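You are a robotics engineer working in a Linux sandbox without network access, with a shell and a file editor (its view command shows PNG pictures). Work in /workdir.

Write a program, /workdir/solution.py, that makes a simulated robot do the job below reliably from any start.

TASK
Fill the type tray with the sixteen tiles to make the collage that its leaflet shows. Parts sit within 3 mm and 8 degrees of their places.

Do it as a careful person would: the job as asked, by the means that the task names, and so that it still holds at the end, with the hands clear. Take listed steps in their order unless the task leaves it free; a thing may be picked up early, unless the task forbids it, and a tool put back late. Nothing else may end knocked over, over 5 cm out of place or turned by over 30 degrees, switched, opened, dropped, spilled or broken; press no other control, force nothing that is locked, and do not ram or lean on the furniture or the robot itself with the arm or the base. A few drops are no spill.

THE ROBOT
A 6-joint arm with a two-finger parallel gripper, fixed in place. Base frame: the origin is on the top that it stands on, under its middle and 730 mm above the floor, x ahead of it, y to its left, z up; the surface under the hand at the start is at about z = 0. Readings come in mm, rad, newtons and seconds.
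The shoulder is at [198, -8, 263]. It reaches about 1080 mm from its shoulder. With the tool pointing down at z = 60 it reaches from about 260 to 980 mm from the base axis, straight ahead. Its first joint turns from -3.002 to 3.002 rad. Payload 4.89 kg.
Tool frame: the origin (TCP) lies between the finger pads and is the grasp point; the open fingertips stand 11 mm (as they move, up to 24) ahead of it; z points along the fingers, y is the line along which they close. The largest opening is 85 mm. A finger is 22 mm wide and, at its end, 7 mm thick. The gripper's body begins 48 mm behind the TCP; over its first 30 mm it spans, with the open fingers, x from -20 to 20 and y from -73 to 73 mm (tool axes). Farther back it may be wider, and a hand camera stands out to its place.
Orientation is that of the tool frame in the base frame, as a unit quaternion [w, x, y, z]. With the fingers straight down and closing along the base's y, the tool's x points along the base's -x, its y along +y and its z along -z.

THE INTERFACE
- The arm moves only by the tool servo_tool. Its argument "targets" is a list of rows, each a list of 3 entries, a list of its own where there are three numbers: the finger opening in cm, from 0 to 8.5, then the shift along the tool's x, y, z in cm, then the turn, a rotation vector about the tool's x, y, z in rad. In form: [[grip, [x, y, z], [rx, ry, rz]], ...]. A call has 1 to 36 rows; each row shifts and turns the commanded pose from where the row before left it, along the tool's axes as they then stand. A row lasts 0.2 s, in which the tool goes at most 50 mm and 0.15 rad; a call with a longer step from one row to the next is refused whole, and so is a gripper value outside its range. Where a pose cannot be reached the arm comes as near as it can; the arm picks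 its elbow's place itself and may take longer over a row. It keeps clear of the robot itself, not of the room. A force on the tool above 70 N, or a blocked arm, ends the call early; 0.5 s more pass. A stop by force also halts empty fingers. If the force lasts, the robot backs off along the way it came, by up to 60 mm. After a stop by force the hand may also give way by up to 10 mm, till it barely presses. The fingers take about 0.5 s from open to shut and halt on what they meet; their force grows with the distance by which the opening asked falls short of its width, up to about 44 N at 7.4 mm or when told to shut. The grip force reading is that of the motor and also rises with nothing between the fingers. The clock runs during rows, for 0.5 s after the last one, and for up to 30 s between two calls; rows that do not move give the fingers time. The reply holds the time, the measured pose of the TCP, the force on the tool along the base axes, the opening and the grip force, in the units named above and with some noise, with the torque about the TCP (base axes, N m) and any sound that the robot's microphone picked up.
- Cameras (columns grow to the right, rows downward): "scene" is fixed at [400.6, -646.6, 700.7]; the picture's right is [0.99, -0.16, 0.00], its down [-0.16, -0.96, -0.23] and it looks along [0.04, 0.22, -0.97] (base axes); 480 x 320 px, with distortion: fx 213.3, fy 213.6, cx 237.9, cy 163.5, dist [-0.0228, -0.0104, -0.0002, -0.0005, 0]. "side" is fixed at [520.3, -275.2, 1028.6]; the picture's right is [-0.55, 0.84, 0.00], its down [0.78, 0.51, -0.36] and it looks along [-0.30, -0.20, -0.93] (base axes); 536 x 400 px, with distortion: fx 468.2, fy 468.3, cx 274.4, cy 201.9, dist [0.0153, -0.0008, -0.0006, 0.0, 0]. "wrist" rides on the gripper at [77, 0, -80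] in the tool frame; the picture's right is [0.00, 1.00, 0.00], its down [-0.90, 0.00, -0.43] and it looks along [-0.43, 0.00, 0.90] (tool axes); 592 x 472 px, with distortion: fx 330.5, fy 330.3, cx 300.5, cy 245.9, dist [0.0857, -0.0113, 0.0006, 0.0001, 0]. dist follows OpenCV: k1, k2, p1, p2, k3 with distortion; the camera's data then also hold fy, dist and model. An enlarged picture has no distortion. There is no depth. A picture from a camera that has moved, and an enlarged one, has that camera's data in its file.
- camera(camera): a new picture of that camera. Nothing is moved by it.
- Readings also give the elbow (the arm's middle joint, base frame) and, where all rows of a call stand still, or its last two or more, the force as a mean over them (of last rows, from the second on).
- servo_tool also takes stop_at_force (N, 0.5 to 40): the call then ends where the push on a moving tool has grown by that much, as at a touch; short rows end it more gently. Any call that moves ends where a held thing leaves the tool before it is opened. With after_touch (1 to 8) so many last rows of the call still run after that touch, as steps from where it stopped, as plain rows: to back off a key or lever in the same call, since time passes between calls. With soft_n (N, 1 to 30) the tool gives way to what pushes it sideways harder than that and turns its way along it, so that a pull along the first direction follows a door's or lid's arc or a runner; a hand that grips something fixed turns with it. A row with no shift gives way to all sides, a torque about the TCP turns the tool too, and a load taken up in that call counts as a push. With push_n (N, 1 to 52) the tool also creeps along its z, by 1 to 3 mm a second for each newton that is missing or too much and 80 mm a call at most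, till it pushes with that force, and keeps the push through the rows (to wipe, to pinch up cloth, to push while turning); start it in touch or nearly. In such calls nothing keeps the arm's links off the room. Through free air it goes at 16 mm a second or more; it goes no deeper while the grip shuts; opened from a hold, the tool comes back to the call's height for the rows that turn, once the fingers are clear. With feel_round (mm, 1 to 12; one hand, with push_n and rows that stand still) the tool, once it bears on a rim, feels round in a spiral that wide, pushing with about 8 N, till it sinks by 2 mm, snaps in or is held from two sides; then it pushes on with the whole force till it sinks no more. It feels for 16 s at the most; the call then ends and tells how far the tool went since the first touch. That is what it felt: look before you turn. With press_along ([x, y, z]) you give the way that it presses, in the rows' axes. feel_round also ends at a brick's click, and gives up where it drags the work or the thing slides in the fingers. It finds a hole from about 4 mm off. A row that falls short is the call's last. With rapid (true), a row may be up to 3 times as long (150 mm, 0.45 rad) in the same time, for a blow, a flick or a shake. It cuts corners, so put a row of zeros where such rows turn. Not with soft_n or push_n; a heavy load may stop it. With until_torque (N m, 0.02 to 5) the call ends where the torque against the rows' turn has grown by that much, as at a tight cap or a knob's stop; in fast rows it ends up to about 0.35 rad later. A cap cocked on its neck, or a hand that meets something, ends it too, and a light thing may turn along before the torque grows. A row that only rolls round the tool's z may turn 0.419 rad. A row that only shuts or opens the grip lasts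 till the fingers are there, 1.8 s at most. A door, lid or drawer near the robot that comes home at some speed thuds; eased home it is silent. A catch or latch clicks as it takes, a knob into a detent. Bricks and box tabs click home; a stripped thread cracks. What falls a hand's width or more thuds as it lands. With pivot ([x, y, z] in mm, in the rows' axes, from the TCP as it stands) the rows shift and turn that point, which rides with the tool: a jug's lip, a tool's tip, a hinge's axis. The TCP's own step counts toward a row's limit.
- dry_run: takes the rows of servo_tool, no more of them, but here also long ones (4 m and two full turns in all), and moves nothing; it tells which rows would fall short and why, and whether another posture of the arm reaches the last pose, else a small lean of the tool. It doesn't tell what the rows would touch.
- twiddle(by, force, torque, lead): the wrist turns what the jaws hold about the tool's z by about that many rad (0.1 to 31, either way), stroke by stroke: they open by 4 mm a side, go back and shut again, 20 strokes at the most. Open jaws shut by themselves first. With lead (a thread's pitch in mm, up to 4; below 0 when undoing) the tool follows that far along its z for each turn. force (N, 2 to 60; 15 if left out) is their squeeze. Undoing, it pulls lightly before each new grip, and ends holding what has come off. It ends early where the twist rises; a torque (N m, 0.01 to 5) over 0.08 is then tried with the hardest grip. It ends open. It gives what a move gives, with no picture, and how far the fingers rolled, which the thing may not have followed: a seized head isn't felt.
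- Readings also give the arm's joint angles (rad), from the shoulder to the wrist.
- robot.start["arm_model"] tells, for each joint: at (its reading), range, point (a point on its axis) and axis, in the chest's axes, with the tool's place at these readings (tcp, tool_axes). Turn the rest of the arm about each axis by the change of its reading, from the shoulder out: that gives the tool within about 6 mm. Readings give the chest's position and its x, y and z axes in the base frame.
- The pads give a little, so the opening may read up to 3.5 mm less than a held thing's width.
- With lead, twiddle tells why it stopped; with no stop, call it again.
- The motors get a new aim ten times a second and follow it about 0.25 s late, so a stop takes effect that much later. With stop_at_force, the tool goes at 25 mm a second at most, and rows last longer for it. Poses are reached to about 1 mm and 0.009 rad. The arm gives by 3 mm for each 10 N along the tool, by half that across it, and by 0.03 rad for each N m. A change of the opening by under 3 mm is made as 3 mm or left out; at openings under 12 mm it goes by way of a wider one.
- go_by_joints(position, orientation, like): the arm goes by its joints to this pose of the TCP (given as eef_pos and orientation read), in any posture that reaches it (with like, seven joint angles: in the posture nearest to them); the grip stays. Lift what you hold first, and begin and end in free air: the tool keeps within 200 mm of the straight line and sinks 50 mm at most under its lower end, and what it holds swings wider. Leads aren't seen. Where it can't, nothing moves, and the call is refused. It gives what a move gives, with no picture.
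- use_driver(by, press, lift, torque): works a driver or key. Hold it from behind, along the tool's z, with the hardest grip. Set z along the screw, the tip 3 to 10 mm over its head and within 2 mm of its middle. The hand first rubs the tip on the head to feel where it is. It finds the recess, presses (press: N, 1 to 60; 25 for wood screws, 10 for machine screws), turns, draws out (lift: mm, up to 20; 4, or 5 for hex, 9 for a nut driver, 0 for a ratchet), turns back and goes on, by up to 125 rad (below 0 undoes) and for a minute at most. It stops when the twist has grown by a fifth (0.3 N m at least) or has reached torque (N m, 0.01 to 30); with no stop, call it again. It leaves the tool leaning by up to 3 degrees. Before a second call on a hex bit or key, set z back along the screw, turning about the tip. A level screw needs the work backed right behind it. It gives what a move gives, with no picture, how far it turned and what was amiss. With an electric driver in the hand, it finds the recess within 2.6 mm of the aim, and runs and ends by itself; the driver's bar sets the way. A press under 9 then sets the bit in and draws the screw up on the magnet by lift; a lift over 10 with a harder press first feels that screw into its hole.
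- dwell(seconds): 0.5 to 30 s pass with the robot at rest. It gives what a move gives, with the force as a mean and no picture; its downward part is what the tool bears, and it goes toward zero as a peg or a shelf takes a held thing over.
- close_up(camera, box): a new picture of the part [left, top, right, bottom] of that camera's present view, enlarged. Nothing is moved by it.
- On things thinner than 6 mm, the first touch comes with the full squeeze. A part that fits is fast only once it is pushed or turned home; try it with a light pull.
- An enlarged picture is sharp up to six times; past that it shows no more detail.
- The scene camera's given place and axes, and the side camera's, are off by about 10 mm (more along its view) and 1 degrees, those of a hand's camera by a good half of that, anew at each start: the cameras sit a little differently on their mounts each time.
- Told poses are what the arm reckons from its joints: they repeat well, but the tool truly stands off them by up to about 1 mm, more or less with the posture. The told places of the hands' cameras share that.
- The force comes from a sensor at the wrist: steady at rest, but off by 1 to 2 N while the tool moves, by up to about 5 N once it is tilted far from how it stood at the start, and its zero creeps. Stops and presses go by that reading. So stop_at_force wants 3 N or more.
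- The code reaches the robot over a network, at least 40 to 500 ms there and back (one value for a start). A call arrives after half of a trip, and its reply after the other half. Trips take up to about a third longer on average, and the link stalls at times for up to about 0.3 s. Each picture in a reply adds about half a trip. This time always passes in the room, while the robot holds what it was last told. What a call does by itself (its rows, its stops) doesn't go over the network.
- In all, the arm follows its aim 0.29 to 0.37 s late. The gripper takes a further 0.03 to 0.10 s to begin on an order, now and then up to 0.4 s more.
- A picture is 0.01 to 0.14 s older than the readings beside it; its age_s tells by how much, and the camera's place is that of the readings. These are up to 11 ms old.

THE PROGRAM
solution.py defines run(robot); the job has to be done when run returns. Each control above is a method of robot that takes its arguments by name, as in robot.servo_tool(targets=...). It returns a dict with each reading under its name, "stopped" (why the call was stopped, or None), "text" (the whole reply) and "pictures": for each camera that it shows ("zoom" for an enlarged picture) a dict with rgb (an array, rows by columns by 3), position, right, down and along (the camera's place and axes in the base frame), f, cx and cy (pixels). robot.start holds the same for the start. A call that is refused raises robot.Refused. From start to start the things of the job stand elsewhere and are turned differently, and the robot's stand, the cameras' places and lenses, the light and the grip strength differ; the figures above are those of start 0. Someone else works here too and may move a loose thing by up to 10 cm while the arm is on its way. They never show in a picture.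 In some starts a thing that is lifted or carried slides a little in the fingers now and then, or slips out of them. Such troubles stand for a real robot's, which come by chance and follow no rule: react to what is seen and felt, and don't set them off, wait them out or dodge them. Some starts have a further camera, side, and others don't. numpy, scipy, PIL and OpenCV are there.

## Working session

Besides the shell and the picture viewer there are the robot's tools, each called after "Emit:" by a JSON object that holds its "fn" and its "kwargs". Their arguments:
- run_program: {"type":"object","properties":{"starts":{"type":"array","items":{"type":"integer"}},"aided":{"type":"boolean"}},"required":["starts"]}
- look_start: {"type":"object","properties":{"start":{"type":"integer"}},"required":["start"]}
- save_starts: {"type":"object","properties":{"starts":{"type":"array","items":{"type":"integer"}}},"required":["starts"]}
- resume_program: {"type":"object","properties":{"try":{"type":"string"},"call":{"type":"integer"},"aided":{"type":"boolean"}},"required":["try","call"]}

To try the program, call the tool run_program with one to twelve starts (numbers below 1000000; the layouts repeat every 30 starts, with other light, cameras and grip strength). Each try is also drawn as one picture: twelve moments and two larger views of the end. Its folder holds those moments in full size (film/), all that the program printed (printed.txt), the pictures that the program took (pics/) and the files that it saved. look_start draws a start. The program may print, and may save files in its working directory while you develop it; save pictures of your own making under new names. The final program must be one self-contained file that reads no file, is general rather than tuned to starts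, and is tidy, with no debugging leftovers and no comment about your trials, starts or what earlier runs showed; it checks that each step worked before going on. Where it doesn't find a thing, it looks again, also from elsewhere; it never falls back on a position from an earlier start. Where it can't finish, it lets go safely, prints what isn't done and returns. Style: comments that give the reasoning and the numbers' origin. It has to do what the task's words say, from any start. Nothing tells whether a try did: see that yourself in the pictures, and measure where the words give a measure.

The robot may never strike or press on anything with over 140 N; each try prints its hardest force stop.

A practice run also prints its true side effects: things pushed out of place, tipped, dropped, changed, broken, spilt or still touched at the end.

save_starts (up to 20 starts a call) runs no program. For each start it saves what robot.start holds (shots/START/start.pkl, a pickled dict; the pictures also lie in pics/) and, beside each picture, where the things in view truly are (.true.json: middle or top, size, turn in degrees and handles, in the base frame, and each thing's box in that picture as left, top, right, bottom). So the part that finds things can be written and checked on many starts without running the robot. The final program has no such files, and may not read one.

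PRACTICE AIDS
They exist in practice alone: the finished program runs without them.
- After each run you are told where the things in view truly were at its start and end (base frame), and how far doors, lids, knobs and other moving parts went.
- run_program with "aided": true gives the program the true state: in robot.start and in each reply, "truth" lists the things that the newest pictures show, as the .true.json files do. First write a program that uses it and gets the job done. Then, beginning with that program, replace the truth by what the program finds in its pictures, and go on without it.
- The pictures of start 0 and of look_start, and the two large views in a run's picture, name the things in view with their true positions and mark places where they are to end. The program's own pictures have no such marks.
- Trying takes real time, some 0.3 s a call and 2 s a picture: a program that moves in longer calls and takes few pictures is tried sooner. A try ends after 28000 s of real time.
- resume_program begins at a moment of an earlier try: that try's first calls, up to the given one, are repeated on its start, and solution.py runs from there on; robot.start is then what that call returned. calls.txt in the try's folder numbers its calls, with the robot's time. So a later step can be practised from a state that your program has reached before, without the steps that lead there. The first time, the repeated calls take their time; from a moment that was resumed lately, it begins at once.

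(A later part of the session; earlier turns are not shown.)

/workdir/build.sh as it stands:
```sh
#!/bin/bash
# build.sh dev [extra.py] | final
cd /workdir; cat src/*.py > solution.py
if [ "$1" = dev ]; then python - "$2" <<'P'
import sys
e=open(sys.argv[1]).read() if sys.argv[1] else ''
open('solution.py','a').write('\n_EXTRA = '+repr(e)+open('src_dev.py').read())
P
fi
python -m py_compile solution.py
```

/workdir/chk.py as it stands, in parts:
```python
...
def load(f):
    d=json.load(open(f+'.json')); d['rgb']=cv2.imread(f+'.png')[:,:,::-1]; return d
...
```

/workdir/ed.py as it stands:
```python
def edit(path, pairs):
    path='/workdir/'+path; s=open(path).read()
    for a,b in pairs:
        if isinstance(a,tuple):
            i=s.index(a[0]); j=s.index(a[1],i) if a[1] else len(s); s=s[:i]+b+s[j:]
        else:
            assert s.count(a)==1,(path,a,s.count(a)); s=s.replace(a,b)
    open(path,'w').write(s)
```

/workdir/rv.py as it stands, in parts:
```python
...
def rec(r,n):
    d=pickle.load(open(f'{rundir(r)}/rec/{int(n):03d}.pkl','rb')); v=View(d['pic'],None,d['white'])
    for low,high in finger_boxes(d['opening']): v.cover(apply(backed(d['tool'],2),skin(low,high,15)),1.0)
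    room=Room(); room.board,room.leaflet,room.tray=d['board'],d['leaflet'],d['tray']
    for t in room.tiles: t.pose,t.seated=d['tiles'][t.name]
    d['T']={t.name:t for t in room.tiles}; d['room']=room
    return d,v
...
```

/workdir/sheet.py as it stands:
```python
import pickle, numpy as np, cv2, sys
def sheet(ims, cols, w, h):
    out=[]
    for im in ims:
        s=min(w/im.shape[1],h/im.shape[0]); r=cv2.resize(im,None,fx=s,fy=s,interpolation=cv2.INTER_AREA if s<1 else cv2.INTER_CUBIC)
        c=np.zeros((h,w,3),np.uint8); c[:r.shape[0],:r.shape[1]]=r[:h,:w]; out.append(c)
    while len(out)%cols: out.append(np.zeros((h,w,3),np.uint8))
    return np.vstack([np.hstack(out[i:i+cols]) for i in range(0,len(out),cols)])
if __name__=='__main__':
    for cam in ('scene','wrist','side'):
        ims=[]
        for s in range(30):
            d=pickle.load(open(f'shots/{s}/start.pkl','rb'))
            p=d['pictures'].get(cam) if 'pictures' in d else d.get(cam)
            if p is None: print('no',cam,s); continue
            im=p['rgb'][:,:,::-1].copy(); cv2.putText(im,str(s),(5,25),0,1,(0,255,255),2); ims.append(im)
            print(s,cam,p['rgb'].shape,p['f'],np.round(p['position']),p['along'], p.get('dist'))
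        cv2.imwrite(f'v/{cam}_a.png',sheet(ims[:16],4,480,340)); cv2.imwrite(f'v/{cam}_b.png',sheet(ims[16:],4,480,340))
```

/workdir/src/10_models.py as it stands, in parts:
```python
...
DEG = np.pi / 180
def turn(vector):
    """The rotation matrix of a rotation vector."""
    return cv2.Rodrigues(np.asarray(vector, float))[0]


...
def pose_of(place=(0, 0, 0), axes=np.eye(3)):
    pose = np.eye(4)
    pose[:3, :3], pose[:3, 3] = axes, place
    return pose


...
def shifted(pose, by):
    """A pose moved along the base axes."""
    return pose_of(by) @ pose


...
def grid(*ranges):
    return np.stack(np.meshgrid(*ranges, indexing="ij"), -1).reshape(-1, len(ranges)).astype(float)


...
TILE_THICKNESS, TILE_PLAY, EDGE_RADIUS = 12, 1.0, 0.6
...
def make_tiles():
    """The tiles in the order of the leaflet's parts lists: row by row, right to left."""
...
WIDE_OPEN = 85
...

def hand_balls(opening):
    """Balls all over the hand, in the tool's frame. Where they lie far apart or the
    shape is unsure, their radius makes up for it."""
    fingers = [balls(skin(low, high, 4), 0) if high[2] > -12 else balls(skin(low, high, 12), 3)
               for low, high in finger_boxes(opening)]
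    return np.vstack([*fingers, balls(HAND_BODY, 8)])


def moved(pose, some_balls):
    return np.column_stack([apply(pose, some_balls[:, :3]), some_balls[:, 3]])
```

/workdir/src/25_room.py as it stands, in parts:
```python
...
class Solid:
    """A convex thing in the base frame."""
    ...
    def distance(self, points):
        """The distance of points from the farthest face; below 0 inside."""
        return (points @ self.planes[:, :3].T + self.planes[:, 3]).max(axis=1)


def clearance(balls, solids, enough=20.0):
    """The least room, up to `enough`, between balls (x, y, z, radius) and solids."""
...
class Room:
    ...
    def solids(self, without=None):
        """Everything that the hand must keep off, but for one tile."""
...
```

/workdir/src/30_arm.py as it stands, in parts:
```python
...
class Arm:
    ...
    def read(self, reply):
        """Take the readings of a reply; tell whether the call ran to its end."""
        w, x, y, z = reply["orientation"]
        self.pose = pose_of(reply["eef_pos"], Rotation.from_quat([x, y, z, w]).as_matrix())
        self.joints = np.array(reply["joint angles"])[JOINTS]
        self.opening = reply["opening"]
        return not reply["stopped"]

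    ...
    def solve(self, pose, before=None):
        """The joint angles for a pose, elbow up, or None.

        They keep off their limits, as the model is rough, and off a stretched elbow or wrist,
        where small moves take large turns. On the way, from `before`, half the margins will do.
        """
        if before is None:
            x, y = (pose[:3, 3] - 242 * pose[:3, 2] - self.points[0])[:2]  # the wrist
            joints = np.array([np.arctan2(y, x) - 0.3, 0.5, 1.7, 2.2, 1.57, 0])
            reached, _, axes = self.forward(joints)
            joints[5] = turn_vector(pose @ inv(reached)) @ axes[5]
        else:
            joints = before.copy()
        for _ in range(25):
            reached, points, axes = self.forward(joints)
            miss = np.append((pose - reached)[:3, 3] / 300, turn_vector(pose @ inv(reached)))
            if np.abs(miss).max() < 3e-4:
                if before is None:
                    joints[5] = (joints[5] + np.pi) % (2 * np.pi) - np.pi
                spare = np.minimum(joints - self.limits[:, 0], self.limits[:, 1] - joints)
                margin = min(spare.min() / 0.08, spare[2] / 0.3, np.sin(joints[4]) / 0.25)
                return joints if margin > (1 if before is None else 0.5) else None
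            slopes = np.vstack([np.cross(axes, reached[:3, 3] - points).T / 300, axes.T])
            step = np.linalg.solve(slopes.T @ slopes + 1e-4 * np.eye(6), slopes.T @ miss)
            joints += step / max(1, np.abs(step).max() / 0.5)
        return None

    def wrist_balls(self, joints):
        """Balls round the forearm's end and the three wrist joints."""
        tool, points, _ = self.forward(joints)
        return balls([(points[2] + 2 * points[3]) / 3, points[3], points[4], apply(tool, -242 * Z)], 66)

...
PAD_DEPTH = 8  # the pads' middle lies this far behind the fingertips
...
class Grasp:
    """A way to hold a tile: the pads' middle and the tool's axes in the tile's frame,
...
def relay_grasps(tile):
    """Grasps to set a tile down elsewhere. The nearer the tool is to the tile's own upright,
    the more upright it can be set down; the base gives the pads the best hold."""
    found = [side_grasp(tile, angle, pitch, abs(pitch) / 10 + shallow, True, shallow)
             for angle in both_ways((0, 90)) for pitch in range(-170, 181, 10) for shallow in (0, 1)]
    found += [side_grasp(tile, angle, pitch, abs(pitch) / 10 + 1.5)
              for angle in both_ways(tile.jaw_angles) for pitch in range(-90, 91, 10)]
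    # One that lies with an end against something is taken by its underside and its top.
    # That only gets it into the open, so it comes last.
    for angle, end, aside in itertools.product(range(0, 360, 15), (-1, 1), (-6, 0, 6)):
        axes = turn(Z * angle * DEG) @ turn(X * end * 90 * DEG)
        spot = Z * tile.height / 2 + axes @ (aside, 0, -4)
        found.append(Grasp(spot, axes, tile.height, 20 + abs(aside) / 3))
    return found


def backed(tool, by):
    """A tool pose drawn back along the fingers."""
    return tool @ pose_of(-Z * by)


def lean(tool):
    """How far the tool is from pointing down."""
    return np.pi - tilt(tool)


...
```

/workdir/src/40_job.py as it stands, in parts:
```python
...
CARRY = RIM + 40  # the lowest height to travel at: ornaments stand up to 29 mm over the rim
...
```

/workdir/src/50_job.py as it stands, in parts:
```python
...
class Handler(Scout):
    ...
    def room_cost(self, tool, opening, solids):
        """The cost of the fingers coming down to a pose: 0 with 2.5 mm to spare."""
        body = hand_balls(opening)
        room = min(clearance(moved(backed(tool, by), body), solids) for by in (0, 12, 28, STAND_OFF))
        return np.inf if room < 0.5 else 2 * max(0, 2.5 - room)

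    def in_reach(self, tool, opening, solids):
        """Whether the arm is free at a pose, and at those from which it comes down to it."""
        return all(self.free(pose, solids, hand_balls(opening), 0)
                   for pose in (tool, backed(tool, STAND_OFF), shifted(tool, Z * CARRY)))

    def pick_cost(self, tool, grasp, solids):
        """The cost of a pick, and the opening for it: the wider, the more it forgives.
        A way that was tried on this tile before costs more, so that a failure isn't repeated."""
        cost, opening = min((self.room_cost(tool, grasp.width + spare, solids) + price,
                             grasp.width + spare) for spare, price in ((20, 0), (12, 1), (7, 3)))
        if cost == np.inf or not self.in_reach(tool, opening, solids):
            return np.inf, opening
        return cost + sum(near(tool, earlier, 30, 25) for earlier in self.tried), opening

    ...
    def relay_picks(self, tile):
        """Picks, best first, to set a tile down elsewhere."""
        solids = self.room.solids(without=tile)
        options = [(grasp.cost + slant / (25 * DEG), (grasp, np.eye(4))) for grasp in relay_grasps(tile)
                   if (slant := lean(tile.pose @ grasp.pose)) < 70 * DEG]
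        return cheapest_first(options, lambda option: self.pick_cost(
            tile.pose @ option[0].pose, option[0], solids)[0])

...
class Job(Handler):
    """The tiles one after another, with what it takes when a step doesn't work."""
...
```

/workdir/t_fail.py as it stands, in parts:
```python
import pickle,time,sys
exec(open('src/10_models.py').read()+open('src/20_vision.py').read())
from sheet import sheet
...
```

```bash
cd /workdir && cat > /tmp/e3.py <<'EOF'
exec(open('/workdir/ed.py').read())
edit('src/30_arm.py',[
("margin = min(spare.min() / 0.08, spare[2] / 0.3, np.sin(joints[4]) / 0.25)","margin = min(spare.min() / 0.08, joints[2] / 0.33, np.sin(joints[4]) / 0.25)"),
(("    for angle, end, aside in itertools.product(range(0, 360, 15)","    return found"),
'''    for angle, end, aside, short in itertools.product(range(0, 360, 10), (-1, 1), (-6, 0, 6), (3, 7)):
        axes = turn(Z * angle * DEG) @ turn(X * end * 90 * DEG)
        spot = Z * tile.height / 2 + axes @ (aside, 0, -short)
        found.append(Grasp(spot, axes, tile.height, 19 + (abs(aside) + short) / 3))
''')])
EOF
python /tmp/e3.py; cat > /tmp/d.py <<'EOF'
import sys; sys.path.insert(0,'/workdir')
from rv import *
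for n in (49,53,58):
    d,v=rec('12_8',n); t=d['T']['cream die']; room=d['room']; room.leaflet=room.board@pose_of((0,191,-12))
    st=pickle.load(open('shots/8/start.pkl','rb'))
    class R: start=st
    J=Job(R); J.room=room
    t0=time.time(); L=list(itertools.islice(J.relay_picks(t),8)); print(n,round(time.time()-t0,1),'s')
    for g,s in L: print('  cost',round(g.cost,1),'w',round(g.width),'lean',round(lean(t.pose@s@g.pose)/DEG),np.round(J.pick_cost(t.pose@s@g.pose,g,J.room.solids(t)),1),(inv(room.leaflet)@t.pose@g.pose)[:3,:].T.ravel().round(1))
EOF
python /tmp/d.py
```

```text
49 2.4 s
  cost 14.0 w 31 lean 28 [ 0.6 51. ] [   0.3    0.8    0.5    0.9   -0.4    0.     0.2    0.4   -0.9 -227.5    0.5   34.4]
  cost 14.0 w 31 lean 28 [ 0.6 51. ] [  -0.3   -0.8   -0.5   -0.9    0.4   -0.     0.2    0.4   -0.9 -227.5    0.5   34.4]
53 1.6 s
  cost 14.0 w 31 lean 28 [ 0.2 51. ] [   0.3    0.8    0.5    0.9   -0.4   -0.     0.2    0.4   -0.9 -227.4    0.2   34.5]
  cost 14.0 w 31 lean 28 [ 0.2 51. ] [  -0.3   -0.8   -0.5   -0.9    0.4    0.     0.2    0.4   -0.9 -227.4    0.2   34.5]
58 1.6 s
  cost 14.0 w 31 lean 29 [ 0. 51.] [   0.3    0.8    0.5    0.9   -0.4    0.     0.2    0.4   -0.9 -227.1   -0.2   34.2]
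  cost 14.0 w 31 lean 29 [ 0. 51.] [  -0.3   -0.8   -0.5   -0.9    0.4   -0.     0.2    0.4   -0.9 -227.1   -0.2   34.2]
  cost 13.0 w 31 lean 19 [ 3.6 51. ] [  -0.3   -0.9   -0.3   -0.9    0.4   -0.     0.1    0.3   -0.9 -225.9    3.1   35. ]
```

```bash
cd /workdir && cat >> /tmp/d.py <<'EOF'
S=room.solids(t)
for g,s in L: print([round(clearance(moved(t.pose@g.pose,hand_balls(g.width+k)),S),1) for k in (0,4,7,12,20)])
out=[]
for g in relay_grasps(t):
    tool=t.pose@g.pose
    if lean(tool)<70*DEG and g.cost>=20:
        c=[min(clearance(moved(backed(tool,by),hand_balls(g.width+7)),[s]) for by in (0,12,28,55)) for s in S[:4]]
        js=[J.arm.solve(p) for p in (tool,backed(tool,55),shifted(tool,Z*CARRY))]
        out.append((min(c),g.cost,lean(tool)/DEG,np.array(c),(inv(room.leaflet)@tool)[:3,2:].T.ravel(),[None if j is None else round(float(clearance(J.arm.wrist_balls(j),S))) for j in js]))
for o in sorted(out,key=lambda o:-o[0])[:12]: print(*[np.round(x,1) if not isinstance(x,list) else x for x in o])
EOF
python /tmp/d.py | tail -15| sed 's/np.float64//g'
```

```text
[(-2.8), (-1.8), (-1.1), (0.3), (2.7)]
[(-2.8), (-1.8), (-1.1), (0.3), (2.7)]
[(-4.5), (-3.5), (-2.8), (-1.5), (0.7)]
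-3.4 21.3 60.7 [-3.4 20.  -3.   9.2] [   0.8   -0.4   -0.5 -240.7   17.6   21.8] [6, -16, 6]
-4.3 21.3 51.0 [-2.3 20.  -4.3 11.9] [   0.7   -0.4   -0.6 -238.5   17.4   24.9] [9, -12, 9]
-4.8 23.3 41.4 [-4.8 20.  -1.8 12. ] [   0.5   -0.4   -0.8 -240.3   17.8   23.8] [14, -6, 14]
-4.8 23.3 41.4 [-4.8 20.  -0.9 12. ] [   0.5   -0.4   -0.8 -240.3   17.8   23.8] [14, -6, 14]
-4.9 23.3 31.9 [-2.5 20.  -4.9 11.9] [   0.4   -0.3   -0.8 -237.7   17.5   26.8] [20, 4, 20]
-4.9 23.3 31.9 [-2.5 20.  -4.9 11.9] [   0.4   -0.3   -0.8 -237.7   17.5   26.8] [20, 4, 20]
-5.5 21.3 41.4 [-1.  20.  -5.5 11.2] [   0.5   -0.4   -0.8 -235.7   16.9   27.6] [15, -5, 15]
-5.5 21.3 41.4 [-1.  20.  -5.5 11.2] [   0.5   -0.4   -0.8 -235.7   16.9   27.6] [15, -5, 15]
-6.1 20.0 60.7 [-5.3 20.  -6.1  7.2] [   0.8   -0.4   -0.5 -237.7   16.    19.8] [8, -14, 8]
-6.1 23.3 60.7 [ 1.7 20.  -6.1 11.9] [   0.8   -0.4   -0.5 -237.6   17.5   26.9] [7, -16, 7]
-6.6 22.0 31.9 [-5.9 20.  -6.6 10.4] [   0.4   -0.3   -0.8 -236.1   16.1   23.4] [20, 5, 20]
-6.6 22.0 31.9 [-5.9 20.  -6.6 10.4] [   0.4   -0.3   -0.8 -236.1   16.1   23.4] [20, 5, 20]
```

```bash
cd /workdir && cat > /tmp/e4.py <<'EOF'
exec(open('/workdir/ed.py').read())
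edit('src/30_arm.py',[
(("    # One that lies with an end against something","def backed("),
'''    return found + face_grasps(tile)


def face_grasps(tile):
    """Grasps for a tile that lies on its side with an end against something: one pad on its
    underside, the other on its ornament's top or beside it on the base's rim. They only get
    it into the open, so they cost the most."""
    half = tile.size / 2
    body = grid(np.linspace(-half[0], half[0], 31), np.linspace(-half[1], half[1], 31),
                np.arange(TILE_THICKNESS, tile.height + 1))
    body = body[np.min([Solid(points).distance(body) for points, _ in tile.parts], axis=0) < 0.4]
    found = []
    for angle, end in itertools.product(range(0, 360, 15), (-1, 1)):
        axes = turn(Z * angle * DEG) @ turn(X * end * 90 * DEG)
        x, _, z = (body @ axes).T
        for aside, short in itertools.product(range(-36, 37, 3), (0, 4, 8)):
            # The pad has to cover 3 mm of the highest thing that comes within 1.5 mm of it.
            depth = np.minimum(11 - np.abs(x - aside), PAD_DEPTH - short - z)
            covered, width = (body[depth > least, 2].max(initial=0) for least in (3, -1.5))
            if covered > max(width - 2, 0):
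                spot = Z * width / 2 + axes @ (aside, 0, -short)
                found.append(Grasp(spot, axes, width, 20 + (abs(aside) + short) / 8))
    return found


''')])
edit('src/50_job.py',[
('''        if cost == np.inf or not self.in_reach(tool, opening, solids):
''','''        if (cost == np.inf or clearance(moved(tool, hand_balls(grasp.width)), solids) < -1
                or not self.in_reach(tool, opening, solids)):
''')])
edit('src/10_models.py',[('''def hand_balls(opening):''','''@functools.lru_cache(maxsize=256)
def hand_balls(opening):''')])
EOF
python /tmp/e4.py; python /tmp/d.py | head -28| sed 's/np.float64//g'
```

```text
49 5.1 s
53 4.1 s
58 3.7 s
-2.8 21.0 60.7 [-2.8 20.  -2.1  9.7] [   0.8   -0.4   -0.5 -241.6   17.9   22.3] [6, -16, 6]
-3.0 23.5 18.7 [-3.  20.   0.7 13.7] [   0.2   -0.3   -0.9 -252.3   13.4   25.5] [17, 20, 20]
-3.0 23.5 18.7 [-3.  20.  -0.2 13.7] [   0.2   -0.3   -0.9 -252.3   13.4   25.5] [17, 20, 20]
-3.0 21.4 46.2 [-3.  20.  -2.1 12.4] [   0.6   -0.4   -0.7 -240.    17.8   24.9] [11, -10, 11]
-3.1 22.1 31.9 [-3.1 20.  -1.9 12.9] [   0.4   -0.3   -0.8 -240.7   18.4   26.2] [20, 3, 20]
-3.3 22.1 31.9 [-3.1 20.  -3.3 12.9] [   0.4   -0.3   -0.8 -240.7   18.4   26.2] [20, 3, 20]
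-3.6 23.0 60.7 [16.8 20.  -3.6 11.1] [   0.8   -0.4   -0.5 -226.5    6.7   40.9] [17, -5, 17]
-3.7 21.4 60.7 [-0.3 20.  -3.7 12.2] [   0.8   -0.4   -0.5 -240.    17.8   24.9] [6, -16, 6]
-4.2 21.0 46.2 [-1.  20.  -4.2 12. ] [   0.6   -0.4   -0.7 -237.8   17.4   27. ] [11, -10, 11]
-4.4 21.8 31.9 [-1.6 20.  -4.4 12.2] [   0.4   -0.3   -0.8 -238.2   17.7   27.7] [20, 4, 20]
-4.4 21.8 31.9 [-1.6 20.  -4.4 12.2] [   0.4   -0.3   -0.8 -238.2   17.7   27.7] [20, 4, 20]
-4.5 22.5 31.9 [-4.5 20.  -4.4 12.7] [   0.4   -0.3   -0.8 -243.2   19.    24.7] [20, 3, 20]
```

```bash
cd /workdir && sed -i 's/if lean(tool)<70\*DEG and g.cost>=20:/if lean(tool)<40*DEG and g.cost>=20 and g.width<13:/; s/for n in (49,53,58)/for n in (49,)/' /tmp/d.py && python /tmp/d.py | head -28| sed 's/np.float64//g'; python - <<'EOF'
import sys; sys.path.insert(0,'/workdir')
from rv import *
t=[t for t in make_tiles() if t.name=='cream die'][0]
for g in face_grasps(t):
    if abs(g.pose[0,2])>.99 and g.pose[2,1]>0 and g.pose[0,2]>0: print(g.width,g.pose[:3,3],end=' | ')
EOF
```

```text
49 5.2 s
-3.0 23.5 19.1 [-3.  20.  -0.6 14.2] [   0.2   -0.3   -0.9 -252.7   14.    25.6] [18, 20, 18]
-3.0 23.5 19.1 [-3.  20.   1.1 14.2] [   0.2   -0.3   -0.9 -252.7   14.    25.6] [18, 20, 18]
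-6.8 23.0 19.1 [-6.8 20.   0.4 13.1] [   0.2   -0.3   -0.9 -252.    12.9   21.8] [17, 20, 18]
-6.8 23.0 19.1 [-6.8 20.  -1.3 13.1] [   0.2   -0.3   -0.9 -252.    12.9   21.8] [17, 20, 18]
-7.5 24.0 32.2 [-7.5 20.   3.3 15. ] [   0.4   -0.3   -0.8 -257.1   14.8   21.3] [20, 5, 20]
-7.5 24.0 32.2 [-7.5 20.  17.  15. ] [   0.4   -0.3   -0.8 -257.1   14.8   21.3] [20, 5, 20]
-10.9 23.5 32.2 [-10.9  20.    2.9  13.6] [   0.4   -0.3   -0.8 -255.5   13.4   18. ] [20, 6, 20]
-10.9 23.5 32.2 [-10.9  20.   15.4  13.6] [   0.4   -0.3   -0.8 -255.5   13.4   18. ] [20, 6, 20]
-14.3 23.0 32.2 [-14.3  20.    2.5  12.2] [   0.4   -0.3   -0.8 -253.9   12.    14.6] [20, 8, 20]
-14.3 23.0 32.2 [-14.3  20.   13.8  12.2] [   0.4   -0.3   -0.8 -253.9   12.    14.6] [20, 8, 20]
-15.8 23.4 32.2 [-15.8  20.    1.3  12.8] [   0.4   -0.3   -0.8 -256.4   12.7   13.1] [20, 7, 20]
-15.8 23.4 32.2 [-15.8  20.   16.3  12.8] [   0.4   -0.3   -0.8 -256.4   12.7   13.1] [20, 7, 20]
12.0 [-16.07 -21.     6.  ] | 12.0 [-20.07 -21.     6.  ] | 12.0 [-24.07 -21.     6.  ] | 29.0 [-15.13 -15.    14.5 ] | 29.0 [-19.13 -15.    14.5 ] | 29.0 [-23.13 -15.    14.5 ] | 29.0 [-15.13 -12.    14.5 ] | 29.0 [-19.13 -12.    14.5 ] | 29.0 [-23.13 -12.    14.5 ] | 29.0 [-15.13  -9.    14.5 ] | 29.0 [-19.13  -9.    14.5 ] | 29.0 [-23.13  -9.    14.5 ] | 29.0 [-15.13  -6.    14.5 ] | 29.0 [-19.13  -6.    14.5 ] | 29.0 [-23.13  -6.    14.5 ] | 29.0 [-15.13  -3.    14.5 ] | 29.0 [-19.13  -3.    14.5 ] | 29.0 [-23.13  -3.    14.5 ] | 29.0 [-15.13   0.    14.5 ] | 29.0 [-19.13   0.    14.5 ] | 29.0 [-23.13   0.    14.5 ] | 29.0 [-15.13   3.    14.5 ] | 29.0 [-19.13   3.    14.5 ] | 29.0 [-23.13   3.    14.5 ] | 29.0 [-15.13   6.    14.5 ] | 29.0 [-19.13   6.    14.5 ] | 29.0 [-23.13   6.    14.5 ] | 29.0 [-15.13   9.    14.5 ] |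 29.0 [-19.13   9.    14.5 ] | 29.0 [-23.13   9.    14.5 ] | 29.0 [-15.13  12.    14.5 ] | 29.0 [-19.13  12.    14.5 ] | 29.0 [-23.13  12.    14.5 ] | 29.0 [-15.13  15.    14.5 ] | 29.0 [-19.13  15.    14.5 ] | 29.0 [-23.13  15.    14.5 ] | 12.0 [-16.07  21.     6.  ] | 12.0 [-20.07  21.     6.  ] | 12.0 [-24.07  21.     6.  ] | 
```

```bash
cd /workdir && sed -i 's/itertools.product(range(0, 360, 15), (-1, 1)):/itertools.product(range(0, 360, 10), (-1, 1)):/; s/range(-36, 37, 3), (0, 4, 8))/range(-36, 37, 3), (1, 5, 9, 13))/' src/30_arm.py && sed -i 's/for n in (49,)/for n in (49,53,58)/' /tmp/d.py && python /tmp/d.py | head -30| sed 's/np.float64//g'
```

```text
49 8.9 s
  cost 24.2 w 12 lean 23 [ 0. 32.] [   0.9   -0.3    0.3   -0.4   -0.9    0.2    0.3   -0.3   -0.9 -253.4   15.8   32.4]
  cost 24.2 w 12 lean 23 [ 0. 32.] [  -0.9    0.3   -0.3    0.4    0.9   -0.2    0.3   -0.3   -0.9 -253.4   15.8   32.4]
53 8.0 s
  cost 24.2 w 12 lean 23 [ 0. 32.] [  -0.9    0.3   -0.3    0.4    0.9   -0.2    0.2   -0.3   -0.9 -253.3   15.4   32.8]
  cost 24.2 w 12 lean 23 [ 0. 32.] [   0.9   -0.3    0.3   -0.4   -0.9    0.2    0.2   -0.3   -0.9 -253.3   15.4   32.8]
58 6.0 s
  cost 24.2 w 12 lean 23 [ 0. 32.] [  -0.9    0.3   -0.3    0.4    0.9   -0.2    0.3   -0.3   -0.9 -253.    15.1   32.3]
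  cost 24.2 w 12 lean 23 [ 0. 32.] [   0.9   -0.3    0.3   -0.4   -0.9    0.2    0.3   -0.3   -0.9 -253.    15.1   32.3]
[(3.9), (3.7), (3.5), (3.3), (3.1)]
[(3.9), (3.7), (3.5), (3.3), (3.1)]
3.5 24.2 22.9 [ 3.5 20.   5.6 15.6] [   0.3   -0.3   -0.9 -253.    15.1   32.3] [20, 19, 20]
3.5 24.2 22.9 [ 3.5 20.   5.6 15.6] [   0.3   -0.3   -0.9 -253.    15.1   32.3] [20, 19, 20]
-1.8 24.2 31.9 [-1.8 20.   6.2 15.4] [   0.4   -0.3   -0.8 -256.2   15.2   27. ] [20, 6, 20]
-1.8 24.2 31.9 [-1.8 20.  16.1 15.4] [   0.4   -0.3   -0.8 -256.2   15.2   27. ] [20, 6, 20]
-4.9 23.6 22.9 [-4.9 20.   6.2 13.8] [   0.3   -0.3   -0.9 -253.7   13.6   24. ] [20, 20, 20]
-4.9 23.6 22.9 [-4.9 20.   3.3 13.8] [   0.3   -0.3   -0.9 -253.7   13.6   24. ] [20, 20, 20]
-5.1 23.1 15.0 [-3.1 20.  -5.1 13.1] [   0.1   -0.2   -1.  -250.7   12.7   25. ] [-4, 6, 20]
-5.1 23.1 15.0 [-3.1 20.  -5.1 13.1] [   0.1   -0.2   -1.  -250.7   12.7   25. ] [-4, 6, 20]
-6.7 24.2 15.0 [ 9.  20.  -6.7 17.3] [   0.1   -0.2   -1.  -249.    14.6   37.1] [-3, 10, 20]
-6.7 24.2 15.0 [ 9.  20.  -6.7 17.3] [   0.1   -0.2   -1.  -249.    14.6   37.1] [-3, 10, 20]
-7.1 23.8 15.0 [ 5.2 20.  -7.1 14. ] [   0.1   -0.2   -1.  -248.6   13.6   33.2] [-4, 9, 20]
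-7.1 23.8 15.0 [ 5.2 20.  -7.1 14. ] [   0.1   -0.2   -1.  -248.6   13.6   33.2] [-4, 9, 20]
```

```bash
cd /workdir && cat > /tmp/e5.py <<'EOF'
exec(open('/workdir/ed.py').read())
edit('src/30_arm.py',[("range(-36, 37, 3), (1, 5, 9, 13))","range(-36, 37, 3), range(1, 14, 3))")])
edit('src/50_job.py',[
(('''        cost, opening = min((self.room_cost''',"        return cost + sum("),
'''        if clearance(moved(tool, hand_balls(grasp.width)), solids) < -1:  # as the jaws close
            return np.inf, WIDE_OPEN
        cost, opening = min((self.room_cost(tool, grasp.width + spare, solids) + price,
                             grasp.width + spare) for spare, price in ((20, 0), (12, 1), (7, 3)))
        if cost == np.inf or not self.in_reach(tool, opening, solids):
            return np.inf, opening
''')])
EOF
python /tmp/e5.py; python /tmp/d.py | head -14| sed 's/np.float64//g'; ./build.sh dev
```

```text
49 2.0 s
  cost 24.2 w 12 lean 23 [ 0. 32.] [   0.9   -0.3    0.3   -0.4   -0.9    0.2    0.3   -0.3   -0.9 -253.4   15.8   32.4]
  cost 24.2 w 12 lean 23 [ 0. 32.] [  -0.9    0.3   -0.3    0.4    0.9   -0.2    0.3   -0.3   -0.9 -253.4   15.8   32.4]
53 1.4 s
  cost 24.2 w 12 lean 23 [ 0. 32.] [  -0.9    0.3   -0.3    0.4    0.9   -0.2    0.2   -0.3   -0.9 -253.3   15.4   32.8]
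  cost 24.2 w 12 lean 23 [ 0. 32.] [   0.9   -0.3    0.3   -0.4   -0.9    0.2    0.2   -0.3   -0.9 -253.3   15.4   32.8]
58 1.3 s
  cost 24.2 w 12 lean 23 [ 0. 32.] [  -0.9    0.3   -0.3    0.4    0.9   -0.2    0.3   -0.3   -0.9 -253.    15.1   32.3]
  cost 24.2 w 12 lean 23 [ 0. 32.] [   0.9   -0.3    0.3   -0.4   -0.9    0.2    0.3   -0.3   -0.9 -253.    15.1   32.3]
[(3.9), (3.7), (3.5), (3.3), (3.1)]
[(3.9), (3.7), (3.5), (3.3), (3.1)]
3.5 24.2 22.9 [ 3.5 20.   5.6 15.6] [   0.3   -0.3   -0.9 -253.    15.1   32.3] [20, 19, 20]
3.5 24.2 22.9 [ 3.5 20.   5.6 15.6] [   0.3   -0.3   -0.9 -253.    15.1   32.3] [20, 19, 20]
-1.8 24.2 31.9 [-1.8 20.   6.2 15.4] [   0.4   -0.3   -0.8 -256.2   15.2   27. ] [20, 6, 20]
```

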